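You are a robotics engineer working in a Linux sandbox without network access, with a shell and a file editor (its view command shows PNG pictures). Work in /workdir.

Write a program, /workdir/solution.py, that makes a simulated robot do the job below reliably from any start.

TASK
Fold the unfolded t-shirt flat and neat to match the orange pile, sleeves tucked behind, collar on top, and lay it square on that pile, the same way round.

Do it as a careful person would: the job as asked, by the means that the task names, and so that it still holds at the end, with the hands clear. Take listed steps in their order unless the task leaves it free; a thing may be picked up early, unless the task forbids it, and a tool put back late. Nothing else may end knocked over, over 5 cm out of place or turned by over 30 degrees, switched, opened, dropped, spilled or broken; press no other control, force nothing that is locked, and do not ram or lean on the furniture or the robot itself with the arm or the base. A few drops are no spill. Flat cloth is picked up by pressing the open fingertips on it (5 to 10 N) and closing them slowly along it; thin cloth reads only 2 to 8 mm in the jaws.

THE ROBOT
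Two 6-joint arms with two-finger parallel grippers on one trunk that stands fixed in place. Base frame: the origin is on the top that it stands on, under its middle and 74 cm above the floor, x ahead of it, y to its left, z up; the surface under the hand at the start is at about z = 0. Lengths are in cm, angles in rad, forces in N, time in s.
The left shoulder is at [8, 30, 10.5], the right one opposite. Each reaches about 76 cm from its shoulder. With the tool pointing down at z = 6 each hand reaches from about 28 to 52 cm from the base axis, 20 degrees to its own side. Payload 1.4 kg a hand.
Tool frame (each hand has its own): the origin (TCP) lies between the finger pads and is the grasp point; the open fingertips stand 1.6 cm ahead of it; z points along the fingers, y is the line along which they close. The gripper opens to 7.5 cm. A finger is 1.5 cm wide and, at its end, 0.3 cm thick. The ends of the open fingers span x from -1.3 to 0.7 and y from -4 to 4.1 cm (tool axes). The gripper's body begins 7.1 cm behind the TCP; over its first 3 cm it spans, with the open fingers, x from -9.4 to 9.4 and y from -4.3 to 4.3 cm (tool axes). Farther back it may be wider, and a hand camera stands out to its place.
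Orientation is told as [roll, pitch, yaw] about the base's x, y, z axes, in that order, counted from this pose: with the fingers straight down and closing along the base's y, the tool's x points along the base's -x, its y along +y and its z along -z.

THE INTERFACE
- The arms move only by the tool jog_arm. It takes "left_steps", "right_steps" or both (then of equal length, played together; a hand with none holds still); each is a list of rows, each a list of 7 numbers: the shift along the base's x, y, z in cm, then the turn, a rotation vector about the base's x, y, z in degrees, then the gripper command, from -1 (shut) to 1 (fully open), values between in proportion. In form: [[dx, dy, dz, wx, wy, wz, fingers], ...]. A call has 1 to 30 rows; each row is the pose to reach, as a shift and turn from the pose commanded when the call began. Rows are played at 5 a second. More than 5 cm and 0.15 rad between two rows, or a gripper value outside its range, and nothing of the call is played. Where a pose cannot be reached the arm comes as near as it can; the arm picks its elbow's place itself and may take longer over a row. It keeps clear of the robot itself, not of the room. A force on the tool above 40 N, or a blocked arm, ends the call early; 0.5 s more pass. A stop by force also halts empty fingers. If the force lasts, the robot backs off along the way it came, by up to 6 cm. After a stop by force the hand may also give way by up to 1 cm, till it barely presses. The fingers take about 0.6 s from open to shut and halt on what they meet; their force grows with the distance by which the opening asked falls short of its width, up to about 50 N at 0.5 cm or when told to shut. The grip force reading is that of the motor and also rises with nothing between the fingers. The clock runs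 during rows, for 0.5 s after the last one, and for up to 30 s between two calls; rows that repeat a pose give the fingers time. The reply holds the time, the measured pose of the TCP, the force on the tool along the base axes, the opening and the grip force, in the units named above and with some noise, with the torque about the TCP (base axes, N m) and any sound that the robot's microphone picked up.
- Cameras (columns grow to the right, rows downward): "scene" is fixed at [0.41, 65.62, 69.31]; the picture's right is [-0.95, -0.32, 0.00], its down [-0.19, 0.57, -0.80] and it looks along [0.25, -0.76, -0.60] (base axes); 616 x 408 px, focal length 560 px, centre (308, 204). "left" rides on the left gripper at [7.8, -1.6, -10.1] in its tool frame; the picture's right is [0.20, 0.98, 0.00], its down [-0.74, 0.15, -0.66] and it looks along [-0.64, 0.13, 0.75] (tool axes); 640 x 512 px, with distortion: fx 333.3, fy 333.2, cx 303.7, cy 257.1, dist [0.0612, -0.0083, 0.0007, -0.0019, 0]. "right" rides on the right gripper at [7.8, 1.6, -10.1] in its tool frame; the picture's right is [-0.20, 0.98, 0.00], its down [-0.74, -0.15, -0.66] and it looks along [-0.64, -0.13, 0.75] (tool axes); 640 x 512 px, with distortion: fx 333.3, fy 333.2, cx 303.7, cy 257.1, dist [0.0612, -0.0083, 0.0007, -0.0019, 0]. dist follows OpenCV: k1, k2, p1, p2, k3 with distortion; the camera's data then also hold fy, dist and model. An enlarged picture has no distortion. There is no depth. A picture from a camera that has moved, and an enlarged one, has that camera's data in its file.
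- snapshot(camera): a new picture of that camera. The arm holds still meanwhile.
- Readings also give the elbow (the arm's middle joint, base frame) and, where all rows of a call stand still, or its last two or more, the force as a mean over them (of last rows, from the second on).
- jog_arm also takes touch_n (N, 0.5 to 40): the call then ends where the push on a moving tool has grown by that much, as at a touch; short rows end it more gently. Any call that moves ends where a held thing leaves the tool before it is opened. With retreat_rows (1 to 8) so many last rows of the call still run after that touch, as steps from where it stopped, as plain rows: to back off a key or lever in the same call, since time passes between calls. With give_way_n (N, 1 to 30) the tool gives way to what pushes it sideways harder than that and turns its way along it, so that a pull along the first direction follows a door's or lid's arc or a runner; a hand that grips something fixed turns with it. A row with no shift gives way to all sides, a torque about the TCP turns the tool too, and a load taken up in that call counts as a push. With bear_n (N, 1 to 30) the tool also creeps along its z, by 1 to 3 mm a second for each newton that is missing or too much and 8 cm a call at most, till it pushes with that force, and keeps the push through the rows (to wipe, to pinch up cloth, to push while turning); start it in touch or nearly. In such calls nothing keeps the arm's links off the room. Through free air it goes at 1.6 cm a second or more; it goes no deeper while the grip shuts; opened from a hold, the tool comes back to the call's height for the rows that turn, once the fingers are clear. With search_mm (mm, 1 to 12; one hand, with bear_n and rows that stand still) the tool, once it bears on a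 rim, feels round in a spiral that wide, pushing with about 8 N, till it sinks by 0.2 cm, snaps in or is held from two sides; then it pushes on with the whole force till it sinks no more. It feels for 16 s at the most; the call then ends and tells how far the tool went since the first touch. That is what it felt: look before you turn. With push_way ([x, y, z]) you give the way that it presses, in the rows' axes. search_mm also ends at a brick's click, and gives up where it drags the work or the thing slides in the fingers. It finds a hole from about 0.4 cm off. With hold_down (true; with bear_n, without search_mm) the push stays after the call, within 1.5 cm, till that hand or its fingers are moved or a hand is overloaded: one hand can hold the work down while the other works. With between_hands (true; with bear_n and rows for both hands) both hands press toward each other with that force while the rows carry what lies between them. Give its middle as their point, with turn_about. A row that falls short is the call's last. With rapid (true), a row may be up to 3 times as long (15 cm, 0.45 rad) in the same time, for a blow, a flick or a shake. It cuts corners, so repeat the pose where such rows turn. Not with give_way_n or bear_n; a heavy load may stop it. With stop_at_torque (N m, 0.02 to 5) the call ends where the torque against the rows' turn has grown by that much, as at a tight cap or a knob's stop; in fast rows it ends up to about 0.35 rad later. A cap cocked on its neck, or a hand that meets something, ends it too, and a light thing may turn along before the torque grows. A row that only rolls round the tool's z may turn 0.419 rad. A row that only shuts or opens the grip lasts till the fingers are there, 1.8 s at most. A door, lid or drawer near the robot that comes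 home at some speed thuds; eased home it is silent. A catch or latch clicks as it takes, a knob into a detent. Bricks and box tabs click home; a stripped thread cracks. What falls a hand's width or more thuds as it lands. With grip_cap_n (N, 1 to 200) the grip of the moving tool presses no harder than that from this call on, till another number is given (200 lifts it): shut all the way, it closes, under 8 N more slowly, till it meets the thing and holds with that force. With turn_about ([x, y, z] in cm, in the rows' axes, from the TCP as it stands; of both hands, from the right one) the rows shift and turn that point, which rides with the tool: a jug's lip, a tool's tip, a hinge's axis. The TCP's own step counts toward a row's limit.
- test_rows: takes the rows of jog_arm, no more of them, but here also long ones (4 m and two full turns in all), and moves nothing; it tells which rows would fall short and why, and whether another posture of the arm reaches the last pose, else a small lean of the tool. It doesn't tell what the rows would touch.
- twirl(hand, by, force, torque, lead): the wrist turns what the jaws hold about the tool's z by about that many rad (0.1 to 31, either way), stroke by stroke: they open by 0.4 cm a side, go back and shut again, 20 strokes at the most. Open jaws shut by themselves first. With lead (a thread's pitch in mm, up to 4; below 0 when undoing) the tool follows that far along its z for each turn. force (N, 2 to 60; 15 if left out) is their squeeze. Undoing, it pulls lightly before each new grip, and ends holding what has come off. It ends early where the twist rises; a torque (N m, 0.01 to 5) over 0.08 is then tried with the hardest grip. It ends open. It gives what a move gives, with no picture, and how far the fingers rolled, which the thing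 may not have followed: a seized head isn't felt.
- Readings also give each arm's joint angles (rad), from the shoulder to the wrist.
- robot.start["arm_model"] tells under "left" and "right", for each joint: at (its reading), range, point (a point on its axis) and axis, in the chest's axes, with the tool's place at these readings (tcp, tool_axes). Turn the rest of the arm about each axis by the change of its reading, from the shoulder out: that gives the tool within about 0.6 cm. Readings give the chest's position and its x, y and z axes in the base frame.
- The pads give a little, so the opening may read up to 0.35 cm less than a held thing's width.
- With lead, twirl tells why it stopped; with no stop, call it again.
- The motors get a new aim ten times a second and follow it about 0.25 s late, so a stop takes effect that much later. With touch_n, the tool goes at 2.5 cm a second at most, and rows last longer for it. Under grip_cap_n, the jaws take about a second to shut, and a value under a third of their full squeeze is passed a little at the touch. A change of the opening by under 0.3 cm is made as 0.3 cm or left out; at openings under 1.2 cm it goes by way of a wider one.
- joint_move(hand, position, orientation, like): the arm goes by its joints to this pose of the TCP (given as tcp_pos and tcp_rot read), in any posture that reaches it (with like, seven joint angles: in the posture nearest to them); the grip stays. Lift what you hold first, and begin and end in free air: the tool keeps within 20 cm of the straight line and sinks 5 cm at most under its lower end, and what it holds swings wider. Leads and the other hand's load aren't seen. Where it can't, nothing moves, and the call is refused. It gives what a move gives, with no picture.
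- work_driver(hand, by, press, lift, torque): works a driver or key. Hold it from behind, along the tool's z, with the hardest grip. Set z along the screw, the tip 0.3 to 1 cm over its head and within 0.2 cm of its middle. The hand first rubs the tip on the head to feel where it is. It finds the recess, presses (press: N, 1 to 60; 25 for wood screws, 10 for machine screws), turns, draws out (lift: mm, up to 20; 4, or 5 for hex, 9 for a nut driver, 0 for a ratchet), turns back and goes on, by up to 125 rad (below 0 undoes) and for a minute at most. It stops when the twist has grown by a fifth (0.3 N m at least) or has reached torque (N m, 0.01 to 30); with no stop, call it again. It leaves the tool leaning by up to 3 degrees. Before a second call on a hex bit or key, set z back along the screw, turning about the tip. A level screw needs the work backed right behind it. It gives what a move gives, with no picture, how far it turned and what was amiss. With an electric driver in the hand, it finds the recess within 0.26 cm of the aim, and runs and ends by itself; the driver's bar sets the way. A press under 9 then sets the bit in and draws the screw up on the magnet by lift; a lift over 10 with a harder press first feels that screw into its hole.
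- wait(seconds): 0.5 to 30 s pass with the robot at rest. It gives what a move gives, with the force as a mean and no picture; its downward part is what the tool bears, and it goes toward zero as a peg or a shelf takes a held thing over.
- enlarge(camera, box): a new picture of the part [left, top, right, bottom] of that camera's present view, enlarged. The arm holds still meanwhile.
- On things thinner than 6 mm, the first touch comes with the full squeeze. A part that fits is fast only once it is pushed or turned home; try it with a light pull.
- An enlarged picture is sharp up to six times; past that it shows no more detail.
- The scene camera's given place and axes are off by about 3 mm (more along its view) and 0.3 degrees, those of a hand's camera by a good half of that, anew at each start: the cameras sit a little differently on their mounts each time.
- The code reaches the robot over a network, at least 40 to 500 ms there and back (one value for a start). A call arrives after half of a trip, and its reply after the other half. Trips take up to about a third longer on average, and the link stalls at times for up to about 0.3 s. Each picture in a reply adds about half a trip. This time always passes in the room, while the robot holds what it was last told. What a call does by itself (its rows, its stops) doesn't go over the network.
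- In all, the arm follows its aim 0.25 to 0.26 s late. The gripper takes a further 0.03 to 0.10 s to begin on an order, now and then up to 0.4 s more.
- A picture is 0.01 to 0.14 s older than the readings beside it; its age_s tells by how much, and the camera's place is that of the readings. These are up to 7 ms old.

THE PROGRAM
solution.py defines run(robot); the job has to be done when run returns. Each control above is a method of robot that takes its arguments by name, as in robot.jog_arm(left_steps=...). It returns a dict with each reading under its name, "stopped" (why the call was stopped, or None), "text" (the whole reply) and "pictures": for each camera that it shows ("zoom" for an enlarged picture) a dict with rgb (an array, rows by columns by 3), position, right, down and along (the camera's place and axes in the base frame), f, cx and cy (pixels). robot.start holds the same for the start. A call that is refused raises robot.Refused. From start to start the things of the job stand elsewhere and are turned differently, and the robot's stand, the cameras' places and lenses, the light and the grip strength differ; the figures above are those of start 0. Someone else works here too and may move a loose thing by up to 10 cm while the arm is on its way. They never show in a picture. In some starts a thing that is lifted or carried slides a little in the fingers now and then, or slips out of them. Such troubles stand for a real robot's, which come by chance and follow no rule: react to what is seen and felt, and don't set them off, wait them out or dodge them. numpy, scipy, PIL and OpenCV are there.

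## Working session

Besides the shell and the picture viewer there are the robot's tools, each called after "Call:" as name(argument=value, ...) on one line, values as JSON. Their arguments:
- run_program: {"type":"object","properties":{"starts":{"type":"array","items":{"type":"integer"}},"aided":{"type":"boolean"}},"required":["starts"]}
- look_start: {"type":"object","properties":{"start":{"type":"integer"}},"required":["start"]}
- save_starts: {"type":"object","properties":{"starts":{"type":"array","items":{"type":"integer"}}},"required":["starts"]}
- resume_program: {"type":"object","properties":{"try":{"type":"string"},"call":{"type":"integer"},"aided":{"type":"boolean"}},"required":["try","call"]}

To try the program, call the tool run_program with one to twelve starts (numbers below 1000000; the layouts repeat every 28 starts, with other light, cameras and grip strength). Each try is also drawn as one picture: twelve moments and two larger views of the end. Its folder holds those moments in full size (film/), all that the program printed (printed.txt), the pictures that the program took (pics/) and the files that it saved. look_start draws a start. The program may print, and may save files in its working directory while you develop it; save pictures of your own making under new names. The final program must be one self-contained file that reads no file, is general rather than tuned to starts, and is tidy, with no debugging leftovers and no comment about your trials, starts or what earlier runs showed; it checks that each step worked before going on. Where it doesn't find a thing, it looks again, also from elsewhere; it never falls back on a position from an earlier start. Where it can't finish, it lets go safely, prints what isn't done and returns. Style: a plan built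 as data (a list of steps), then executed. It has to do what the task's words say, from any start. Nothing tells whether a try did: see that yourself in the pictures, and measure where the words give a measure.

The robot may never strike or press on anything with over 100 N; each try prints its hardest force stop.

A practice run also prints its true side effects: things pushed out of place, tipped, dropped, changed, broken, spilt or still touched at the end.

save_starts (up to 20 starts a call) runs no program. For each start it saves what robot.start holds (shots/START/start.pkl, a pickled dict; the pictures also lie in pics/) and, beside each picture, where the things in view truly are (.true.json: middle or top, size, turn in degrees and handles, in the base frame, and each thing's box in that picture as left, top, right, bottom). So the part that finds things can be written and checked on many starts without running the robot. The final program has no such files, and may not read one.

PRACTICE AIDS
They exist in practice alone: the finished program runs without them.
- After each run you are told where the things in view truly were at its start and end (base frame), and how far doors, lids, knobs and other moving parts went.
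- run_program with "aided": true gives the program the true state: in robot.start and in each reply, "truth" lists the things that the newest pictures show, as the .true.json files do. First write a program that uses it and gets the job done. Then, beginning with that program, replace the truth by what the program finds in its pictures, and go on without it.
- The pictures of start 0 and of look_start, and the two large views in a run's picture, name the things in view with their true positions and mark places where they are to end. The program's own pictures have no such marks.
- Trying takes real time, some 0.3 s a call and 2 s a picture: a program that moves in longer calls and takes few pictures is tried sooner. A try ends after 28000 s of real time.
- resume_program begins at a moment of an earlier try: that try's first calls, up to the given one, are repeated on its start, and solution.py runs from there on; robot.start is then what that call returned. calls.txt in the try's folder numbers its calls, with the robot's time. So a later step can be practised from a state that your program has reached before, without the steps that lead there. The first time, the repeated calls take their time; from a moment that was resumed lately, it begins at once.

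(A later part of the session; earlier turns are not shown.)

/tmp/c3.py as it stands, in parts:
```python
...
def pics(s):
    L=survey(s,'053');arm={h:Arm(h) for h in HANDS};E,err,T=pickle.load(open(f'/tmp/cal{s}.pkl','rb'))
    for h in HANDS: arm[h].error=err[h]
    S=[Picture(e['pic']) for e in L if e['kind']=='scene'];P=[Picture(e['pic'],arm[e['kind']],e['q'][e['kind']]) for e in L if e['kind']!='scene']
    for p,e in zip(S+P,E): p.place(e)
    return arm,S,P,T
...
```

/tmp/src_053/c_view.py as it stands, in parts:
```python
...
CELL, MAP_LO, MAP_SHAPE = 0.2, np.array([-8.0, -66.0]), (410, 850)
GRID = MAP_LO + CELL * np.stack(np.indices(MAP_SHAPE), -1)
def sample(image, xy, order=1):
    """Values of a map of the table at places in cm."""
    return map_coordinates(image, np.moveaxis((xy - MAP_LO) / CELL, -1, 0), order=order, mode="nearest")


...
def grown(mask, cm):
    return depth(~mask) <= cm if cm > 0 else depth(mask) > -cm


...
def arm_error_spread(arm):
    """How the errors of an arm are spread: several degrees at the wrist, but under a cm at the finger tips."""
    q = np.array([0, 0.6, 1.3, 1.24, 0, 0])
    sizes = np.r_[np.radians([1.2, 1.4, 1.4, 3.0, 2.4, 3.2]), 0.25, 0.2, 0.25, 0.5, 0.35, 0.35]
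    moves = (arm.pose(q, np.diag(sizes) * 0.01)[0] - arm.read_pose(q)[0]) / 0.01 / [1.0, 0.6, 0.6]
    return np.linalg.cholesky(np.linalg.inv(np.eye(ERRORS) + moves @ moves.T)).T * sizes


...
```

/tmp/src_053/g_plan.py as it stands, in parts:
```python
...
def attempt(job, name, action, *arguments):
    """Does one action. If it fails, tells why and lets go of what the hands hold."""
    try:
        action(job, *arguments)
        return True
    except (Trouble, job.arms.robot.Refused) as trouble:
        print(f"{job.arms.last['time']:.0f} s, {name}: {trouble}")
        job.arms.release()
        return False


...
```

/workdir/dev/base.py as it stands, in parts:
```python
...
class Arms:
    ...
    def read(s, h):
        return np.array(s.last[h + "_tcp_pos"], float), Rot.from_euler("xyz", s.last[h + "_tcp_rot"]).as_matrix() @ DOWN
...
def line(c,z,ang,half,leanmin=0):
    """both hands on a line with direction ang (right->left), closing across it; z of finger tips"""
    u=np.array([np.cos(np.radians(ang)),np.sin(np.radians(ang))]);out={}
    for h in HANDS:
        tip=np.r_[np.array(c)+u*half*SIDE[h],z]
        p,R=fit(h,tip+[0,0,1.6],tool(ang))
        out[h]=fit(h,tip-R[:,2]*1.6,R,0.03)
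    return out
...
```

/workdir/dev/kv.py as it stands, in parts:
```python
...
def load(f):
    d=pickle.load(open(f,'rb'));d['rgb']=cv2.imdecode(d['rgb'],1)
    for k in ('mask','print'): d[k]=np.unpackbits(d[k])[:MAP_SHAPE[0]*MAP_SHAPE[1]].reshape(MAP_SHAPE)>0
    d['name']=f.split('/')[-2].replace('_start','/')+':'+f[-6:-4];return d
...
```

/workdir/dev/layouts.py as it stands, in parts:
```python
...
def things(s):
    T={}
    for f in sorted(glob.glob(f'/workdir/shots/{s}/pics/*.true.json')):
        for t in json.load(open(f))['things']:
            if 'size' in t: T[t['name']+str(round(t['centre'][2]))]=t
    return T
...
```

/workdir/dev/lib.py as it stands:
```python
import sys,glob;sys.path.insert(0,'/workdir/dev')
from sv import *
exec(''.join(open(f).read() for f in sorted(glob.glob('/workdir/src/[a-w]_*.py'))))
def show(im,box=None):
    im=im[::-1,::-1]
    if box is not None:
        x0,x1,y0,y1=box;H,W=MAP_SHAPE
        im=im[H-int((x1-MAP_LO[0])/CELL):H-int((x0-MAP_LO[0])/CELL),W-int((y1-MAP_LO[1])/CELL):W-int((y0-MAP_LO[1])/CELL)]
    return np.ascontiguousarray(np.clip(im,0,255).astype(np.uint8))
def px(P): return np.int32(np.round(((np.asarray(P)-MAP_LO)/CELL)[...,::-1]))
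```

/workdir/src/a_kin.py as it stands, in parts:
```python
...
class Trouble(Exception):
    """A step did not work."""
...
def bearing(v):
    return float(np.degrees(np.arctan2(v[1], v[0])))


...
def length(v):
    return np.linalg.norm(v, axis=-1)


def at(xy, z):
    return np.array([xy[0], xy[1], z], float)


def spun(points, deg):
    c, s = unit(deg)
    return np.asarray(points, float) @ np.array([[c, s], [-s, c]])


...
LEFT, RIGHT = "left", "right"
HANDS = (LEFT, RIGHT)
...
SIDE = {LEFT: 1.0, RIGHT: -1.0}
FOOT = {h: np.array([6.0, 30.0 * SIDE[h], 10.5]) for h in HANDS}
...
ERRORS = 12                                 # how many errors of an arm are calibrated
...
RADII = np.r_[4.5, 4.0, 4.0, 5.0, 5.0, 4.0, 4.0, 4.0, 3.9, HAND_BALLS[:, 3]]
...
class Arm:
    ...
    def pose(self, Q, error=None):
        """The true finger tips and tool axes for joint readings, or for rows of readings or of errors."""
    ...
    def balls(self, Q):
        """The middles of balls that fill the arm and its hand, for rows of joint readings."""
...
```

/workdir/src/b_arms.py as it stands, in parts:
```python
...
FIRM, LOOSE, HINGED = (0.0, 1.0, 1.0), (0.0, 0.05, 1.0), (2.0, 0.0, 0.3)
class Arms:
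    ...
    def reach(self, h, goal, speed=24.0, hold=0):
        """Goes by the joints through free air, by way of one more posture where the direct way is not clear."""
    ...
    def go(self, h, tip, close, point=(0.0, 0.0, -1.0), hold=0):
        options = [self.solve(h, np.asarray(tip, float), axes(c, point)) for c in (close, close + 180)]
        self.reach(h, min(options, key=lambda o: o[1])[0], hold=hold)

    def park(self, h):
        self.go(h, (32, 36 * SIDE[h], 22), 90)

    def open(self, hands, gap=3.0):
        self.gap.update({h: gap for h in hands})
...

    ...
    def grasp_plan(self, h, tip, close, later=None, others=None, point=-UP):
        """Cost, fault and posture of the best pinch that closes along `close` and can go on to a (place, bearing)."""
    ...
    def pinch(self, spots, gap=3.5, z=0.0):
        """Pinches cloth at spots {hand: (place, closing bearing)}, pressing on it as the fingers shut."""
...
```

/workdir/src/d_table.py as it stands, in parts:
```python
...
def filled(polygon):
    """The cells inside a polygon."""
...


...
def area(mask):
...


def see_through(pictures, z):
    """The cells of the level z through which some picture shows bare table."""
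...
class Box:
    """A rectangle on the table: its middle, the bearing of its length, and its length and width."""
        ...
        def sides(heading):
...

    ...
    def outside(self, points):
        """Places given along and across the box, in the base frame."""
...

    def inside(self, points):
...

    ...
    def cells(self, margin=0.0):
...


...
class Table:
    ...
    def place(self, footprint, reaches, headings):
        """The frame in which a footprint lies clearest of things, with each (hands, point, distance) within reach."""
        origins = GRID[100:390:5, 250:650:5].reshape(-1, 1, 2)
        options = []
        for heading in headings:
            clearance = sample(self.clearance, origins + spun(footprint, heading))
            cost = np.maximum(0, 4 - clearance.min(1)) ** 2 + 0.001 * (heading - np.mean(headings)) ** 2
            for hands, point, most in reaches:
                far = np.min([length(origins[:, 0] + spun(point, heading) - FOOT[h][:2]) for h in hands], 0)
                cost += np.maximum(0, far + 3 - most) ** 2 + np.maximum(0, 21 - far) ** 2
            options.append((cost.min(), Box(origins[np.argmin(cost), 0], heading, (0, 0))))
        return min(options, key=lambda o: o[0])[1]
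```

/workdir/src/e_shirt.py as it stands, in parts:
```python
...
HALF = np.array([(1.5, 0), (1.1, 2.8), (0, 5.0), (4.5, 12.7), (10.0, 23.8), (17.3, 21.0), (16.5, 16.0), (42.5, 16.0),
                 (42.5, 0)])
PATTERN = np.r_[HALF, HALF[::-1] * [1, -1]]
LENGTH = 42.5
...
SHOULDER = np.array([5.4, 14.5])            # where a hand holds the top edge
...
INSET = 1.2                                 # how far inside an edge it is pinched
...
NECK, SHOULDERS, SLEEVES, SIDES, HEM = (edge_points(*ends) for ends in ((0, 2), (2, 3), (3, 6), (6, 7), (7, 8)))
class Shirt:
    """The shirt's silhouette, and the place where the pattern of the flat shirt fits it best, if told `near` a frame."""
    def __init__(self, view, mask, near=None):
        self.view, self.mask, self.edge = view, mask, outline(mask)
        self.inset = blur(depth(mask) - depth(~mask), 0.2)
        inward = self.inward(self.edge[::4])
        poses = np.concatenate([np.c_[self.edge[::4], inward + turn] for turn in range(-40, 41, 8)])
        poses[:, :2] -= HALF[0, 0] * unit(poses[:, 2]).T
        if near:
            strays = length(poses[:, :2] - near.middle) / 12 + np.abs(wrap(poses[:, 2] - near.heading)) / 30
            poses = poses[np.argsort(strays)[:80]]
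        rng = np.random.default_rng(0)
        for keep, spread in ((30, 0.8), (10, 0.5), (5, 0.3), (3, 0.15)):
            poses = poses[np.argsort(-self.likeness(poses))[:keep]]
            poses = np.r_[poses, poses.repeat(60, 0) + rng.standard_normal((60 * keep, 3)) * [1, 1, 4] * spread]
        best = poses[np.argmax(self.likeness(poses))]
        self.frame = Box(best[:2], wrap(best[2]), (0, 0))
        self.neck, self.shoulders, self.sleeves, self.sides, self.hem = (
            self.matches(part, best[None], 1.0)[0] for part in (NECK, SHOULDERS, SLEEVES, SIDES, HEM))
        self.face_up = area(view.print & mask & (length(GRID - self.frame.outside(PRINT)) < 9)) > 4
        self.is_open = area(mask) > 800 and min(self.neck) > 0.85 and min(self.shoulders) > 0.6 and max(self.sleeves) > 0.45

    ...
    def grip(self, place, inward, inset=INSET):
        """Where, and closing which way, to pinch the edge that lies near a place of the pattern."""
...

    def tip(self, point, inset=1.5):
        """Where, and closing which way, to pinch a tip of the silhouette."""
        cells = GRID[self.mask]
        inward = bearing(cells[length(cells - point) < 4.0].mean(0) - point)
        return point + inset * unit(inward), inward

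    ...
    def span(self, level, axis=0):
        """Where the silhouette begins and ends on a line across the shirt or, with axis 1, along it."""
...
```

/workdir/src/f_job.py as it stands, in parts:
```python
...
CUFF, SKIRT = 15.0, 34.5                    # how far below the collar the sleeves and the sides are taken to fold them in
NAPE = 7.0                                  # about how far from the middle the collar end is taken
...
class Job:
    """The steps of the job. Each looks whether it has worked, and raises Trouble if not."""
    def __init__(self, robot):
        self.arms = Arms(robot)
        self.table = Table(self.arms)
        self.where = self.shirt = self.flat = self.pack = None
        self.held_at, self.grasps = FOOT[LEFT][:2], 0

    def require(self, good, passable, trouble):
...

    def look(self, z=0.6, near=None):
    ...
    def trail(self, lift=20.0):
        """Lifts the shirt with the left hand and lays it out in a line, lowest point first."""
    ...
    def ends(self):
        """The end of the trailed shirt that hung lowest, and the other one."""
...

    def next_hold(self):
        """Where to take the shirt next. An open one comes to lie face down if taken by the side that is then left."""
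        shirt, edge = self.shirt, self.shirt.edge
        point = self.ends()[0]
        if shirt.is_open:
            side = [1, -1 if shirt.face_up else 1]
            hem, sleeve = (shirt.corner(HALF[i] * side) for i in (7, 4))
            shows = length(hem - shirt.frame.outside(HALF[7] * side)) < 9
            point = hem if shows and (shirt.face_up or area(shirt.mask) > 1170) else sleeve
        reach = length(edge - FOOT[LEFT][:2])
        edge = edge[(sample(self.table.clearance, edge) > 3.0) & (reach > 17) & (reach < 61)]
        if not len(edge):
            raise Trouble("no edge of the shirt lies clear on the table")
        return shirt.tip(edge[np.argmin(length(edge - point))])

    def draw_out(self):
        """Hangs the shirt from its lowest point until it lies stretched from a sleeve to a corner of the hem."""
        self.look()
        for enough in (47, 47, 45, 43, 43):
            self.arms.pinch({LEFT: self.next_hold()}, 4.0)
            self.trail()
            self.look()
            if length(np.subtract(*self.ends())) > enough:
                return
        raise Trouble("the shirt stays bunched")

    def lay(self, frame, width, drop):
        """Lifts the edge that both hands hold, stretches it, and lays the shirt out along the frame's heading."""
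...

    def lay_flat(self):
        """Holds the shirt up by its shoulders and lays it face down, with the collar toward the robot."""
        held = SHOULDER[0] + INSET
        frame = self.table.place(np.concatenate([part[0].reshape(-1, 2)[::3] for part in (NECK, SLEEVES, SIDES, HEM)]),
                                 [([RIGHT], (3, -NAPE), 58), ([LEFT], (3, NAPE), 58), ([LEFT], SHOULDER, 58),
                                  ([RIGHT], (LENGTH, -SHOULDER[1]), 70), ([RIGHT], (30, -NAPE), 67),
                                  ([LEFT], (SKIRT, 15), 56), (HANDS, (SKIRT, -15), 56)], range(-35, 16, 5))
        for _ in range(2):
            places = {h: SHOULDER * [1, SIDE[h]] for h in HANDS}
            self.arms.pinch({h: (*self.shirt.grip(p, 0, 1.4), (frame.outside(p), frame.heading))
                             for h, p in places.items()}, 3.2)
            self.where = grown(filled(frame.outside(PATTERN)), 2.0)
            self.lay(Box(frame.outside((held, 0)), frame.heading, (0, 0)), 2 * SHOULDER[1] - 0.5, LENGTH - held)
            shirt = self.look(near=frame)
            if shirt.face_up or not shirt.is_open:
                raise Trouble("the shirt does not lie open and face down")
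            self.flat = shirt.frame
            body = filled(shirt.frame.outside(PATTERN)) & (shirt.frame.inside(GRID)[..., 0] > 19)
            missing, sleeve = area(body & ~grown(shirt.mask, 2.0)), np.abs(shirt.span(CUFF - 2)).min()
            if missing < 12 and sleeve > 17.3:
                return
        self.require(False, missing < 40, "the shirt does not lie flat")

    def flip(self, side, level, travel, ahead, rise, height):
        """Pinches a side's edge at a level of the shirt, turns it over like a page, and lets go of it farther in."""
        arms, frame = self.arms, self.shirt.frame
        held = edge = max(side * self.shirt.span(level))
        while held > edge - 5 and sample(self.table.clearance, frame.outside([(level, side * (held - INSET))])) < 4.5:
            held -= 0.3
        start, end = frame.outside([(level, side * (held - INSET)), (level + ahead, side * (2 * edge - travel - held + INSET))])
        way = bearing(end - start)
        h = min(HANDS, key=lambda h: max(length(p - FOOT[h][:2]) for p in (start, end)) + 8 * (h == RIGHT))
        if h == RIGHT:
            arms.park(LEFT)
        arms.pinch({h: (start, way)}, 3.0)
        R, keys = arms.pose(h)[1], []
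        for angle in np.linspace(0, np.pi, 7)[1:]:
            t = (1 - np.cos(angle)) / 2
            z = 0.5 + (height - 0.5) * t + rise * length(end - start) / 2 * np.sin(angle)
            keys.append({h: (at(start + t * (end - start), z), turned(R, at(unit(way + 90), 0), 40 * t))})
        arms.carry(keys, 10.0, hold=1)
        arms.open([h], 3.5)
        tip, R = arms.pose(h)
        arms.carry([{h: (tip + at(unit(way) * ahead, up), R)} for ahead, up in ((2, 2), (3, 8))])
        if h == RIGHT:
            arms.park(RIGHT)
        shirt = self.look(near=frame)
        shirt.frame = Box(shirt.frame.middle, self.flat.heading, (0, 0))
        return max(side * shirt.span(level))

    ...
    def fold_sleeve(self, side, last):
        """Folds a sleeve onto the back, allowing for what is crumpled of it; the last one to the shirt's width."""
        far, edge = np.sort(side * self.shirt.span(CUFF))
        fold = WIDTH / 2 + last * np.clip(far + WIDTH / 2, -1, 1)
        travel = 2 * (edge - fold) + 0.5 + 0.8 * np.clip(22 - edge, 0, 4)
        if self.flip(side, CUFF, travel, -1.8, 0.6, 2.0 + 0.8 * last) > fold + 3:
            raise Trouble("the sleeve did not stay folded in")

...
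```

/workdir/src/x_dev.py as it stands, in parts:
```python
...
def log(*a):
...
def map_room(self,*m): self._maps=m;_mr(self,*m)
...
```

```bash
cd /workdir && python - <<'E'
def sub(f,a,b,n=1):
    s=open(f).read();assert s.count(a)>=1,(f,a);open(f,'w').write(s.replace(a,b)) 
sub('src/d_table.py','''        """The frame in which a footprint lies clearest of things, with each (hands, point, distance) within reach."""''',
'''        """The frame in which a footprint lies clearest of things, with each (hands, point, distance) in free reach."""''')
sub('src/d_table.py','''            cost = np.maximum(0, 4 - clearance.min(1)) ** 2 + 0.001 * (heading - np.mean(headings)) ** 2
            for hands, point, most in reaches:
                far = np.min([length(origins[:, 0] + spun(point, heading) - FOOT[h][:2]) for h in hands], 0)
                cost += np.maximum(0, far + 3 - most) ** 2 + np.maximum(0, 21 - far) ** 2
''','''            cost = np.maximum(0, 4 - clearance.min(1)) ** 2 + 0.001 * (heading - np.mean(headings)) ** 2
            for hands, point, most in reaches:
                spot = origins[:, 0] + spun(point, heading)
                far = np.min([length(spot - FOOT[h][:2]) for h in hands], 0)
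                cost += (np.maximum(0, [far + 3 - most, 21 - far, 7 - sample(self.clearance, spot)]) ** 2).sum(0)
''')
s=open('src/f_job.py').read()
a=s.index('    def lay_flat(self):');b=s.index('    def flip(self')
s=s[:a]+'''    def lay_flat(self):
        """Holds the shirt up by its shoulders and lays it face down, with the collar toward the robot."""
        frame = self.table.place(np.concatenate([part[0].reshape(-1, 2)[::3] for part in (NECK, SLEEVES, SIDES, HEM)]),
                                 [([RIGHT], (2, -NAPE), 58), ([LEFT], (2, NAPE), 58), ([LEFT], SHOULDER, 58),
                                  ([RIGHT], SHOULDER * [1, -1], 60), ([RIGHT], (LENGTH, -SHOULDER[1]), 70),
                                  ([RIGHT], (30, -NAPE), 67), ([LEFT], (SKIRT, 15), 56), (HANDS, (SKIRT, -15), 56)],
                                 range(-35, 16, 5))
        held = SHOULDER[0] + INSET
        for passes in range(3):
            places = {h: SHOULDER * [1, SIDE[h]] if passes else self.shirt.bare_shoulder(SIDE[h]) for h in HANDS}
            self.arms.pinch({h: (*self.shirt.grip(p, 0, 1.4), (frame.outside(p), frame.heading))
                             for h, p in places.items()}, 3.2)
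            width = max(length(self.arms.tip(LEFT) - self.arms.tip(RIGHT)), length(places[LEFT] - places[RIGHT]) - 0.7)
            middle = (held, (places[LEFT] + places[RIGHT])[1] / 2)
            self.where = grown(filled(frame.outside(PATTERN)), 2.0)
            self.lay(Box(frame.outside(middle), frame.heading, (0, 0)), width + 0.8, LENGTH - held)
            shirt = self.look(near=frame)
            if shirt.face_up or area(shirt.mask) < 1050 or min(shirt.shoulders) < 0.4:
                raise Trouble("the shirt does not lie open and face down")
            self.flat = shirt.frame
            body = filled(shirt.frame.outside(PATTERN)) & (shirt.frame.inside(GRID)[..., 0] > 19)
            missing, sleeve = area(body & ~grown(shirt.mask, 2.0)), np.abs(shirt.span(CUFF - 2)).min()
            if shirt.is_open and missing < 12 and sleeve > 17.3:
                return
        self.require(False, shirt.is_open and missing < 40, "the shirt does not lie flat")

'''+s[b:]
open('src/f_job.py','w').write(s)
sub('src/e_shirt.py','''    def tip(self, point''','''    def bare_shoulder(self, side):
        """The place of the pattern at which to hold a shoulder, clear of a sleeve that is turned over onto it."""
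        along, across = self.frame.inside(self.edge).T
        across = np.clip(max(side * across[along < 18]) - 8.5, 11.5, SHOULDER[1])
        return np.array([np.interp(across, HALF[2:5, 1], HALF[2:5, 0]), side * across])

    def tip(self, point''')
E
cat > /tmp/b1.py <<'E'
import sys,re,glob;sys.path.insert(0,'/workdir/dev')
from kv import *
class V: pass
def shirt(d,near=None):
    v=V();v.print=d['print'];return Shirt(v,d['mask'],near)
for r in sorted(glob.glob('/workdir/runs/053_start*')):
    D=[load(f) for f in sorted(glob.glob(r+'/view*.pkl'))]
    for a,b in zip(D,D[1:]):
        if b['tag']!='lay_flat': continue
        s=shirt(a);t=shirt(b)
        body = filled(t.frame.outside(PATTERN)) & (t.frame.inside(GRID)[..., 0] > 19)
        print(b['name'][4:],a['tag'],s.is_open,[s.bare_shoulder(k)[1].round(1) for k in (1,-1)],s.sleeves.round(2),'->',round(area(t.mask)),t.neck.round(2),t.shoulders.round(2),t.sleeves.round(2),t.sides.round(2),'miss',round(area(body&~grown(t.mask,2))),t.face_up)
E
python /tmp/b1.py
```

```text
31:05 spread True [np.float64(13.8), np.float64(-14.5)] [0.48 0.58] -> 1320 [1.   0.94] [0.59 0.63] [0.35 0.26] [0.64 0.81] miss 0 False
31:15 spread True [np.float64(14.5), np.float64(-13.6)] [0.56 0.17] -> 1312 [1.   0.93] [0.31 0.37] [0.4 0. ] [0.81 0.61] miss 38 False
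31:26 spread True [np.float64(14.5), np.float64(-11.5)] [0.69 0.16] -> 1098 [0.96 0.99] [0.2  0.43] [0.   0.08] [0.75 0.01] miss 173 False
34:06 spread True [np.float64(13.5), np.float64(-14.5)] [0.13 0.7 ] -> 1328 [0.99 0.92] [0.25 0.74] [0.32 0.23] [0.89 0.82] miss 8 True
34:10 spread True [np.float64(14.5), np.float64(-14.5)] [0.6  0.58] -> 1337 [0.88 0.97] [0.44 0.11] [0.03 0.45] [0.72 0.64] miss 7 False
34:19 spread True [np.float64(14.5), np.float64(-11.5)] [0.58 0.16] -> 1193 [0.99 0.98] [0.92 0.98] [0.59 0.18] [0.77 0.03] miss 60 False
34:20 lay_flat True [np.float64(14.5), np.float64(-11.5)] [0.59 0.18] -> 1089 [0.94 0.95] [0.92 0.37] [0.14 0.25] [0.   0.07] miss 328 False
36:15 spread True [np.float64(14.5), np.float64(-13.7)] [0.51 0.44] -> 1179 [0.99 0.95] [0.99 0.75] [0.72 0.  ] [0.2  0.44] miss 44 False
36:16 lay_flat True [np.float64(14.5), np.float64(-11.5)] [0.72 0.  ] -> 785 [0.97 0.81] [0.92 0.97] [0.2  0.01] [0. 0.] miss 387 False
37:07 spread True [np.float64(12.5), np.float64(-14.5)] [0.25 0.59] -> 1321 [0.99 1.  ] [0.89 0.97] [0.2  0.67] [0.71 0.8 ] miss 2 False
37:08 lay_flat True [np.float64(11.8), np.float64(-14.5)] [0.2  0.67] -> 1308 [1.   0.99] [0.93 0.97] [0.15 0.45] [0.7  0.96] miss 2 False
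37:12 spread True [np.float64(14.5), np.float64(-14.5)] [0.77 0.71] -> 1403 [0.98 0.99] [0.87 0.95] [0.8  0.58] [0.95 0.87] miss 0 False
39:05 spread True [np.float64(14.5), np.float64(-14.5)] [0.78 0.56] -> 1321 [1. 1.] [0.86 0.95] [0.29 0.4 ] [0.74 0.87] miss 0 False
40:09 spread True [np.float64(11.5), np.float64(-14.5)] [0.26 0.54] -> 1315 [1. 1.] [0.97 0.93] [0.52 0.44] [0.76 0.75] miss 3 False
42:15 spread True [np.float64(14.5), np.float64(-14.5)] [0.66 0.52] -> 1345 [0.99 1.  ] [0.97 0.84] [0.47 0.37] [0.93 0.71] miss 0 False
43:09 spread True [np.float64(14.5), np.float64(-14.5)] [0.75 0.67] -> 1387 [1.   0.99] [0.9  0.96] [0.65 0.47] [0.91 0.96] miss 0 False
43:22 spread False [np.float64(13.6), np.float64(-11.5)] [0.25 0.01] -> 1088 [0.99 0.91] [0.3  0.89] [0.28 0.  ] [0.19 0.  ] miss 173 True
44:05 spread False [np.float64(14.5), np.float64(-11.5)] [0.41 0.  ] -> 947 [0.98 0.84] [0.84 0.77] [0.09 0.23] [0.06 0.49] miss 296 True
44:11 spread True [np.float64(14.5), np.float64(-14.2)] [0.65 0.07] -> 1359 [0.97 0.99] [0.95 0.94] [0.68 0.46] [0.92 0.55] miss 0 False
46:09 spread True [np.float64(14.5), np.float64(-13.8)] [0.68 0.3 ] -> 1320 [0.99 0.99] [0.93 0.93] [0.48 0.39] [0.94 0.28] miss 1 False
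47:20 spread True [np.float64(14.5), np.float64(-13.5)] [0.73 0.45] -> 1307 [0.8  0.88] [0.72 0.13] [0.19 0.54] [0.6 0.7] miss 18 False
52:05 spread True [np.float64(14.5), np.float64(-14.5)] [0.7  0.63] -> 1372 [1.   0.98] [0.87 0.97] [0.48 0.52] [0.62 0.95] miss 0 False
52:21 spread True [np.float64(14.5), np.float64(-11.6)] [0.7  0.18] -> 1271 [0.97 1.  ] [0.94 0.87] [0.65 0.08] [0.96 0.23] miss 29 False
52:22 lay_flat True [np.float64(14.5), np.float64(-11.5)] [0.65 0.08] -> 1215 [0.92 0.99] [0.87 0.86] [0.58 0.05] [0.96 0.21] miss 42 False
```

```bash
cd /workdir && python - <<'E'
def sub(f,a,b,n=1):
    s=open(f).read();assert s.count(a)>=1,(f,a);open(f,'w').write(s.replace(a,b)) 
sub('src/e_shirt.py',"self.is_open = area(mask) > 800 and min(self.neck) > 0.85 and min(self.shoulders) > 0.6 and max(self.sleeves) > 0.45",
"""self.is_open = (min(self.neck) > 0.85 and min(self.shoulders) > 0.55
                        and area(mask) > (800 if max(self.sleeves) > 0.45 else 1250))""")
sub('src/f_job.py',"if shirt.face_up or area(shirt.mask) < 1050 or min(shirt.shoulders) < 0.4:","if shirt.face_up or area(shirt.mask) < 1150:")
E
cat > /workdir/dev/dry.py <<'E'
# planning dry run on all layouts with an ideal shirt
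import sys;sys.path.insert(0,'/workdir/dev')
from lib import *
from layouts import things
import time
OFF=lambda s:10 if s in (1,7,9,17,26) else 20 if s in (2,5,13,15,16,18,24) else 0
PILE={3:(22.1,62.1),6:(18.4,72.7),8:(17.7,74.2),9:(18.6,53.1),11:(18.7,74),12:(17.8,69.3),14:(17.5,70),15:(19.1,52.3),16:(26.4,42.1),18:(26.3,40.8),19:(17.8,72.4),24:(18.6,54.5),5:(26.3,40.1),7:(21.9,50.7),17:(21.8,50.8)}
class Rb:
    class Refused(Exception):pass
    start={'time':0}
class V: pass
def make(s,seed=0):
    rng=np.random.default_rng(seed+s);o=OFF(s);T=things(s)
    j=Job(Rb());a=j.arms;a.q={h:np.array([0,.435,1.265,1.447,0,0]) for h in HANDS};a.joints=lambda h:a.q[h]
    for h in HANDS: a.arm[h].error=rng.standard_normal(ERRORS)@arm_error_spread(a.arm[h])*0.7
    tubs=[Box(t['centre'][:2],t['yaw'],t['size'][:2]) for k,t in T.items() if 'laundry' in k]+[Box((43.3,-24.5-o),-90,(28,16.6)),Box((43.3,87.5-o),-90,(22,16.6))]
    j.tubs=tubs;j.table.pile=Box(PILE.get(s,(22,62-o)),rng.uniform(-15,20),(21.2,18))
    top=filled(np.array([(-7,-40-o),(73.5,-40-o),(73.5,100),(-7,100)],float))
    for y in (30,-30): top&=length(GRID-(3,y))>11
    above=top.copy()
    for t in tubs: above&=~t.cells()
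    j.table.map_room(above&~j.table.pile.cells(1),above)
    j.out=[];j.step=''
    def play(paths,speed,hold=0,**k):
        ways={h:np.vstack([a.q[h],Q]) for h,Q in paths.items()};n=len(next(iter(ways.values())))
        for t in np.linspace(0,n-1,6*(n-1)+1):
            for h,Q in ways.items(): a.q[h]=np.array([np.interp(t,np.arange(n),q) for q in Q.T])
            B={h:a.balls(h) for h in HANDS}
            for h in ways:
                b=B[h][1:];d=min((np.hypot(length(np.maximum(np.abs(t.inside(b[:,:2]))-t.size/2,0)),np.maximum(b[:,2]-7,0))-RADII[1:]).min() for t in tubs)
                j.worst['tub']=min(j.worst['tub'],d)
            j.worst['arm']=min(j.worst['arm'],(length(B[LEFT][:,None]-B[RIGHT])-RADII[:,None]-RADII).min())
        return True
    a.play=play;a.jog=lambda *x,**k:None;a.holds=lambda h:a.gap[h]==0
    r=a.route
    def route(keys,start=None,stiff=FIRM):
        p,w=r(keys,start,stiff);j.worst['route']=max(j.worst['route'],w)
        for h in p:
            R=a.arm[h].pose(p[h][-1])[1];j.worst['turn']=max(j.worst['turn'],np.degrees(np.arccos(min(1,R[:,2]@keys[-1][h][1][:,2]))))
        return p,w
    a.route=route
    hv=a.hover
    def hover(P,*x):
        for h,q in P.items():
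            R=a.arm[h].pose(q)[1];j.worst['tilt']=max(j.worst['tilt'],np.degrees(np.arccos(-R[2,2])));j.worst['unlevel']=max(j.worst['unlevel'],abs(np.degrees(np.arcsin(R[2,1]))))
        hv(P,*x)
    a.hover=hover
    return j
def do(j,name,f,*x):
    j.worst=dict(tub=99,arm=99,route=0,turn=0,tilt=0,unlevel=0);e=''
    try: f(*x)
    except Trouble as t: e=str(t)
    w=j.worst;bad=e or w['tub']<1 or w['arm']<1.5 or w['route']>1.5 or w['unlevel']>3 or w['tilt']>38
    if bad or VERB: j.out.append(f"   {name} {e} "+' '.join(f'{k}={v:.1f}' for k,v in w.items()))
def synth(poly,frame):
    v=V();v.print=np.zeros(MAP_SHAPE,bool);s=Shirt(v,filled(frame.outside(poly)),frame);return s
def run1(s):
    j=make(s);a=j.arms;F=[];pl=j.table.place
    def place(*x): F.append(pl(*x));return F[-1]
    j.table.place=place
    rng=np.random.default_rng(s)
    j.worst=dict(tub=99,arm=99,route=0,turn=0,tilt=0,unlevel=0)
    a.park(RIGHT);a.go(LEFT,at(j.tubs[0].middle,18),90)
    do(j,'trail',j.trail,40.0);line=F[-1]
    for k in (0,52): do(j,f'pinch{k}',lambda:(a.pinch({LEFT:(line.outside((k,0)),line.heading)},4.0),j.trail()))
    class S: pass
    j.shirt=S();j.ends=lambda:list(line.outside([(0,0),(49,0)]));j.shirt.tip=lambda p:(p,bearing(line.outside((25,0))-p))
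    def look(z=0,near=None):
        q=S();q.is_open=True;q.face_up=False;return q
    j.look=look;j.shirt.face_up=False
    do(j,'spread',j.spread);sp=F[-1]
    # open shirt after the spread: collar away from held line
    fr=Box(sp.outside((14,12)),sp.heading-50+180+100,(0,0));fr=Box(*GEO(sp),(0,0))
    j.shirt=synth(PATTERN,fr)
    def look(z=0,near=None):
        j.shirt=synth(PATTERN,Box(F[-1].middle+rng.normal(0,.7,2),F[-1].heading+rng.normal(0,2),(0,0)));return j.shirt
    j.look=look;do(j,'lay_flat',j.lay_flat);fl=F[-1];f0=j.shirt.frame;j.flat=f0
    lim=[30,30]
    def shape(i,sleeve):
        def look(z=0,near=None):
            P=PATTERN.copy();sd=np.sign(P[:,1]);side=(1,-1)[i]
            m=(sd==side)&((P[:,0]>30)|sleeve)|((sd==1)&(i==1));P[m,1]=np.clip(P[m,1],-8.7,8.7)
            j.shirt=synth(P,f0);j.shirt.frame=f0;return j.shirt
        return look
    for i,side in enumerate((1,-1)):
        j.look=shape(i,False);do(j,f'hem{side}',j.flip,side,SKIRT,14.6,0,.8,1.8)
        j.look=shape(i,True);do(j,f'sleeve{side}',j.fold_sleeve,side,i==1)
    j.hem_ahead=lambda s:None
    do(j,'half',j.fold_in_half)
    if j.pack: do(j,'stack',j.stack)
    f=lambda b:f'{b.middle.round().tolist()} {b.heading}'
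    cl=sample(j.table.clearance,fl.outside(PATTERN)).min()
    print(s,OFF(s),'line',f(line),'spread',f(sp),'flat',f(fl),f'cl {cl:.1f}');print(*j.out,sep='\n',end='\n' if j.out else '',flush=True)
GEO=lambda sp:(sp.outside((17,17)),sp.heading-125)
VERB=False
if __name__=='__main__':
    for s in map(int,sys.argv[1:]): run1(s)
E
cat > /tmp/b2.py <<'E'
import sys,re,glob;sys.path.insert(0,'/workdir/dev')
for f in sorted(glob.glob('/workdir/runs/053_start*/log.txt')):
    on=False
    for l in open(f):
        if l.startswith('STEP'): on='spread' in l
        if on and l.startswith('   fit') and 'open True' in l and 'up False' in l: print(f[-10:-8],l[:30])
E
python /tmp/b2.py; python /tmp/a3.py 2>&1 | tail -14
```

```text
31    fit [36.2 40.2] -50 [0.98 0
31    fit [31.8 12.2] 33 [0.99 1.
31    fit [36.7  7.1] 39 [0.93 0.
34    fit [36.3 36.5] -42 [0.98 0
34    fit [28.7 13.5] 30 [0.99 1.
34    fit [33.9 10.5] 36 [0.98 0.
36    fit [36.6 44.4] -99 [0.83 0
36    fit [38.6 45. ] -101 [0.81 
36    fit [33.  43.2] -63 [0.97 0
37    fit [37.6 37.9] -52 [0.98 0
37    fit [32.4  8.9] 36 [0.96 0.
39    fit [35.4 40.6] -54 [0.95 0
40    fit [40.1 40.2] -54 [0.99 0
42    fit [36.7 25.2] 6 [0.97 0.8
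42    fit [31.9 10.9] 35 [0.97 0.
43    fit [32.2 35.3] -44 [0.98 0
43    fit [37.3 37.7] -85 [0.71 0
44    fit [34.4 30.1] -90 [0.8  0
44    fit [29.9  2.3] 26 [0.97 0.
46    fit [26.8 -0.1] 25 [0.93 0.
47    fit [28.6 11.2] 68 [0.98 0.
47    fit [34.  29.5] -6 [0.99 0.
47    fit [31.3 13.1] 30 [0.97 0.
52    fit [35.1 35.2] -45 [0.99 1
52    fit [35.9 38.6] -53 [0.91 0
52    fit [36.9  6.4] 37 [0.99 0.
start31 napkin tub -0.4 folded orange t-shirt 1.6 laundry tub 1.3 [24. 28.] -10 [ 73. -42.]
start34 napkin tub -0.4 laundry tub 1.7 folded orange t-shirt 2.4 [22. 30.] -10 [ 73. -42.]
start36 napkin tub 0.4 laundry tub 0.6 folded orange t-shirt 1.4 [23. 29.] -10 [ 72. -43.]
start37 napkin tub 0.2 laundry tub 2.1 folded orange t-shirt 1.9 towel tub 1.0 [22. 31.] -35 [ 72. -52.]
start39 napkin tub -0.4 laundry tub 3.0 folded orange t-shirt 2.2 towel tub 0.9 [23. 28.] -10 [ 73. -42.]
start40 napkin tub -0.2 laundry tub 2.6 folded orange t-shirt 2.3 [23. 28.] -10 [ 69. -42.]
start42 napkin tub -0.4 laundry tub 3.6 folded orange t-shirt 2.1 [22. 29.] -10 [ 72. -42.]
start43 napkin tub -0.7 laundry tub 2.4 folded orange t-shirt 1.6 towel tub 0.8 [21. 17.] -15 [ 72. -59.]
start44 napkin tub -0.6 laundry tub 2.3 folded orange t-shirt 0.7 towel tub 1.5 [24. 13.] -10 [ 73. -60.]
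start46 napkin tub -0.2 laundry tub 2.8 folded orange t-shirt 1.6 towel tub 1.0 [22.  8.] -5 [ 69. -59.]
start47 napkin tub 0.2 laundry tub 2.2 folded orange t-shirt 1.4 [24. 29.] -10 [ 70. -42.]
start52 napkin tub -0.9 laundry tub 2.5 folded orange t-shirt 2.1 towel tub 3.2 [22. 21.] -15 [ 73. -61.]
```

```bash
cd /workdir && sed -i 's/^GEO=.*/KIND=[0]\nGEO=lambda sp:(sp.outside((19,-14)),sp.heading+130) if KIND[0]==0 else (sp.outside((23,14)),sp.heading-147)/; s/for s in map(int,sys.argv\[1:\]): run1(s)/for s in map(int,sys.argv[1:]): KIND[0]=s%2;run1(s)/' dev/dry.py && time python dev/dry.py 0 3 2
```

```text
0 0 line [48.0, -2.0] 90 spread [52.0, 24.0] 170 flat [23.0, 31.0] -10 cl -1.1
   lay_flat  tub=-0.2 arm=2.9 route=2.2 turn=83.9 tilt=43.3 unlevel=0.3
3 0 line [47.0, -3.0] 90 spread [54.0, 21.0] 170 flat [21.0, 34.0] -15 cl -1.5
2 20 line [47.0, -3.0] 90 spread [51.0, 9.0] 165 flat [19.0, 18.0] -35 cl 1.7
real	0m38.167s
user	0m38.137s
sys	0m0.220s
```

```bash
cd /workdir && export OMP_NUM_THREADS=1 OPENBLAS_NUM_THREADS=1; (python dev/dry.py $(seq 1 13) > /tmp/d1.txt 2>&1 & python dev/dry.py $(seq 14 27) > /tmp/d2.txt 2>&1; wait); cat /tmp/d1.txt /tmp/d2.txt
```

```text
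1 10 line [49.0, 0.0] 90 spread [55.0, 20.0] 175 flat [22.0, 31.0] -35 cl 1.1
2 20 line [47.0, -3.0] 90 spread [51.0, 9.0] 165 flat [19.0, 18.0] -35 cl 1.7
3 0 line [47.0, -3.0] 90 spread [54.0, 21.0] 170 flat [21.0, 34.0] -15 cl -1.5
4 0 line [47.0, -3.0] 90 spread [54.0, 21.0] 170 flat [21.0, 34.0] -15 cl -1.7
5 20 line [46.0, -4.0] 80 spread [51.0, 8.0] 165 flat [20.0, 19.0] -35 cl -0.9
6 0 line [41.0, 3.0] 90 spread [53.0, 23.0] 170 flat [22.0, 32.0] -10 cl 0.9
   lay_flat  tub=1.5 arm=9.0 route=0.1 turn=108.4 tilt=37.8 unlevel=4.2
7 10 line [48.0, -2.0] 90 spread [55.0, 20.0] 175 flat [23.0, 27.0] -35 cl 3.1
8 0 line [40.0, 7.0] 90 spread [51.0, 21.0] 165 flat [21.0, 33.0] -10 cl -0.3
   lay_flat  tub=0.5 arm=6.5 route=0.7 turn=112.0 tilt=46.1 unlevel=3.2
9 10 line [46.0, -4.0] 90 spread [55.0, 20.0] 175 flat [22.0, 31.0] -35 cl 2.5
10 0 line [47.0, 1.0] 90 spread [51.0, 21.0] 165 flat [24.0, 28.0] -10 cl 2.9
   lay_flat  tub=1.7 arm=3.1 route=0.0 turn=83.3 tilt=41.2 unlevel=0.3
11 0 line [40.0, -1.0] 90 spread [53.0, 21.0] 170 flat [22.0, 30.0] -10 cl 1.3
12 0 line [45.0, -3.0] 90 spread [54.0, 21.0] 170 flat [20.0, 35.0] -15 cl -0.3
13 20 line [44.0, -6.0] 85 spread [50.0, 8.0] 165 flat [19.0, 16.0] -35 cl 1.7
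14 0 line [40.0, 2.0] 90 spread [54.0, 22.0] 175 flat [23.0, 29.0] -10 cl 2.1
15 20 line [44.0, -6.0] 90 spread [55.0, 20.0] 175 flat [22.0, 18.0] -15 cl 4.8
16 20 line [46.0, -4.0] 80 spread [52.0, 10.0] 165 flat [21.0, 21.0] -35 cl -0.8
17 10 line [49.0, 0.0] 90 spread [55.0, 20.0] 175 flat [22.0, 30.0] -35 cl 2.0
18 20 line [46.0, -5.0] 80 spread [49.0, 7.0] 165 flat [20.0, 18.0] -35 cl 1.8
19 0 line [45.0, -3.0] 90 spread [53.0, 22.0] 170 flat [20.0, 35.0] -15 cl -1.6
20 0 line [48.0, 1.0] 90 spread [54.0, 21.0] 170 flat [21.0, 34.0] -15 cl -0.6
21 0 line [46.0, -3.0] 90 spread [54.0, 22.0] 175 flat [20.0, 33.0] -15 cl -0.4
22 0 line [48.0, -2.0] 90 spread [53.0, 21.0] 170 flat [21.0, 34.0] -15 cl -0.4
23 0 line [48.0, -2.0] 90 spread [51.0, 21.0] 165 flat [21.0, 33.0] -10 cl -1.2
24 20 line [45.0, -5.0] 90 spread [55.0, 20.0] 175 flat [21.0, 29.0] -30 cl 5.4
25 0 line [47.0, -3.0] 90 spread [54.0, 22.0] 175 flat [23.0, 29.0] -10 cl 1.5
26 10 line [49.0, 0.0] 90 spread [55.0, 20.0] 175 flat [21.0, 28.0] -35 cl 4.9
27 0 line [49.0, 0.0] 90 spread [54.0, 22.0] 175 flat [23.0, 29.0] -10 cl 1.5
```

```bash
cd /workdir && python - <<'E'
def sub(f,a,b,n=1):
    s=open(f).read();assert s.count(a)>=1,(f,a);open(f,'w').write(s.replace(a,b)) 
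sub('src/d_table.py',"21 - far, 7 - sample","21 - far, 6 - sample")
sub('src/f_job.py','''        reach = length(edge - FOOT[LEFT][:2])
        edge = edge[(sample(self.table.clearance, edge) > 3.0) & (reach > 17) & (reach < 61)]
        if not len(edge):
            raise Trouble("no edge of the shirt lies clear on the table")
        return shirt.tip(edge[np.argmin(length(edge - point))])
''','''        edge = edge[sample(self.table.clearance, edge) > 3.5]
        for near in edge[np.argsort(length(edge - point))][::10]:
            place, close = shirt.tip(near)
            untried = all(length(place - missed) > 4 for missed in self.missed)
            if untried and self.arms.grasp_plan(LEFT, at(place, 1.2), close)[1] < 0.7:
                return place, close
        raise Trouble("no edge of the shirt lies clear on the table")
''')
sub('src/f_job.py','''            self.arms.pinch({LEFT: self.next_hold()}, 4.0)
            self.trail()
''','''            hold = self.next_hold()
            self.missed.append(hold[0])
            self.arms.pinch({LEFT: hold}, 4.0)
            self.missed.clear()
            self.trail()
''')
sub('src/f_job.py',"self.held_at, self.grasps = FOOT[LEFT][:2], 0","self.held_at, self.grasps, self.missed = FOOT[LEFT][:2], 0, []")
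sub('src/f_job.py','''        travel = 2 * (edge - fold) + 0.5 + 0.8 * np.clip(22 - edge, 0, 4)
''','''        lies_free = sample(self.table.clearance, self.shirt.frame.outside([(CUFF, side * edge)]))[0] > 3
        travel = 2 * (edge - fold) + 0.5 + 0.8 * np.clip(22 - edge, 0, 4) * lies_free
''')
sub('src/g_plan.py',"except (Trouble, job.arms.robot.Refused) as trouble:","except (Trouble, job.arms.robot.Refused, ValueError, IndexError) as trouble:")
E
sed -i 's/f.cl {cl:.1f}.)/f"cl {cl:.1f} at {PATTERN[np.argmin(sample(j.table.clearance,fl.outside(PATTERN)))]}")/' dev/dry.py; export OMP_NUM_THREADS=1 OPENBLAS_NUM_THREADS=1; (python dev/dry.py 3 5 6 8 11 > /tmp/d1.txt 2>&1 & python dev/dry.py 12 14 16 19 9 > /tmp/d2.txt 2>&1; wait); cat /tmp/d1.txt /tmp/d2.txt; cat /tmp/e5.py
```

```text
3 0 line [45.0, -4.0] 90 spread [54.0, 21.0] 170 flat [21.0, 34.0] -15 cl -1.5 at [ 10.  -23.8]
5 20 line [46.0, -4.0] 80 spread [51.0, 8.0] 165 flat [21.0, 20.0] -35 cl 0.3 at [ 17.3 -21. ]
6 0 line [41.0, 3.0] 90 spread [53.0, 23.0] 170 flat [22.0, 31.0] -10 cl 0.7 at [ 10.  -23.8]
   lay_flat  tub=0.9 arm=9.0 route=0.4 turn=106.9 tilt=37.8 unlevel=4.2
8 0 line [40.0, 7.0] 90 spread [51.0, 21.0] 165 flat [24.0, 32.0] -15 cl 0.5 at [ 10.  -23.8]
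   lay_flat  tub=0.8 arm=6.5 route=0.3 turn=105.6 tilt=46.1 unlevel=3.2
11 0 line [40.0, -1.0] 90 spread [53.0, 21.0] 170 flat [22.0, 30.0] -10 cl 1.3 at [ 10.  -23.8]
12 0 line [45.0, -4.0] 90 spread [54.0, 21.0] 170 flat [20.0, 35.0] -15 cl -0.3 at [ 10.  -23.8]
14 0 line [40.0, 2.0] 90 spread [54.0, 22.0] 175 flat [23.0, 29.0] -10 cl 2.1 at [ 10.  -23.8]
16 20 line [46.0, -4.0] 80 spread [52.0, 10.0] 165 flat [21.0, 22.0] -35 cl 0.3 at [ 17.3 -21. ]
19 0 line [45.0, -4.0] 90 spread [53.0, 22.0] 170 flat [19.0, 35.0] -15 cl -1.7 at [ 10.  -23.8]
9 10 line [46.0, -4.0] 90 spread [55.0, 20.0] 175 flat [21.0, 31.0] -30 cl 3.0 at [ 17.3 -21. ]
   half  tub=5.9 arm=3.4 route=0.0 turn=23.3 tilt=39.3 unlevel=0.1
_carry,_open=Arms.carry,Arms.open
def shot(a): a.robot.snapshot(camera='scene')
def carry(self,keys,*a,**k):
    if STEP[0]!='fold_in_half': return _carry(self,keys,*a,**k)
    _carry(self,keys,*a,**k);shot(self)
def open_(self,*a,**k):
    _open(self,*a,**k)
    if STEP[0]=='fold_in_half': shot(self)
Arms.carry,Arms.open=carry,open_
def run(robot):
    j=resumed(robot,STATE);f=Box((19.6,18.7),-33,(0,0));j.flat=f
    j.where=Box(f.outside((21,2)),-30,(46,22)).cells();STEP[0]='fold_sleeve'
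    s=j.look(near=f);s.frame=Box(s.frame.middle,-35,(0,0))
    steps(j,'fold_in_half','check_pack')
```

```bash
cd /workdir && cat > /tmp/b3.py <<'E'
import sys;sys.path.insert(0,'/workdir/dev');sys.path.insert(0,'/tmp')
import dry,c3,kv,glob,time
from dry import *
for s in (31,44):
    j=make(s%28);arm,S,P,T=c3.pics(s);j.arms.park(RIGHT) if not setattr(j,'worst',dict(tub=99,arm=99,route=0,turn=0,tilt=0,unlevel=0)) else 0
    d=pickle.load(open(f'/workdir/runs/053_start{s}/state.pkl','rb'));j.table.pile=Box(*d['pile'])
    j.table.map_room(*(c3.see_through(S+P,z) for z in (0,6.5)));print(j.arms.walls)
    for f in sorted(glob.glob(f'/workdir/runs/053_start{s}/view*.pkl'))[:8]:
        d=kv.load(f);v=V();v.print=d['print'];j.shirt=Shirt(v,d['mask']);t=time.time()
        try: r=j.next_hold()
        except Trouble as e: r=e
        print(d['name'],d['tag'],round(np.mean(sample(j.table.clearance,GRID[d['mask']])>3.5),2),r,j.ends()[0],round(time.time()-t,2))
E
python /tmp/b3.py; cat /tmp/e6.py
```

```text
(np.float64(72.60000000000001), np.float64(-43.2))
053/31:01 take_out 0.0 no edge of the shirt lies clear on the table [ 20.8 -10.8] 0.0
053/31:02 draw_out 1.0 (array([49.49539882, 58.38518167]), -137.42571363976683) [50.6 59.4] 0.11
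053/31:03 draw_out 1.0 (array([53.55841904, 17.24171059]), 145.86529954234456) [54.8 16.4] 0.11
053/31:04 spread 1.0 (array([58.89107045, 45.58991325]), -137.6706604644277) [56.   0.2] 0.11
053/31:05 lay_flat 0.97 (array([70.51155232, 22.56787517]), -136.52143015977626) [68.8 -4.6] 0.22
053/31:06 fold_hem 0.97 (array([66.90136794, -1.13595344]), 177.55285767910817) [68.6 -4.6] 0.43
053/31:07 fold_sleeve 0.96 (array([66.90020829, -1.17500347]), 179.04515874612767) [68.8 -4.6] 0.4
053/31:08 fold_hem 0.96 (array([69.81439179, 10.9745345 ]), 157.4789397088783) [72.2 11. ] 0.12
(np.float64(72.60000000000001), np.float64(-61.6))
053/44:01 take_out 0.0 no edge of the shirt lies clear on the table [ 25.4 -27.2] 0.0
053/44:02 draw_out 0.96 (array([61.09267606, 52.46453817]), -150.63917972384354) [62.4 53.2] 0.06
053/44:03 draw_out 1.0 (array([58.70026726, 18.82831426]), 178.91841051424856) [60.2 18.8] 0.06
053/44:04 spread 1.0 (array([ 46.75848646, -12.55828547]), 124.12560727557134) [ 47.6 -13.8] 0.06
053/44:05 lay_flat 1.0 (array([68.7613437 , 10.42457984]), 163.55748419208362) [70.2 10. ] 0.06
053/44:06 draw_out 1.0 (array([68.68538201,  9.7223431 ]), 151.21252724326308) [70.  9.] 0.06
053/44:07 draw_out 1.0 (array([55.88238744,  7.00047097]), 138.1655449493162) [57.  6.] 0.06
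053/44:08 draw_out 1.0 (array([56.62943851, 46.86203103]), -141.29486125663064) [57.8 47.8] 0.06
LATEST=900
_req=Job.require
def require(self,good,passable,trouble):
    if STEP[0]=='lay_flat' or not passable: return _req(self,good,passable,trouble)
    if not good: log('   WOULD REJECT',trouble);print('would reject',trouble)
Job.require=require
```

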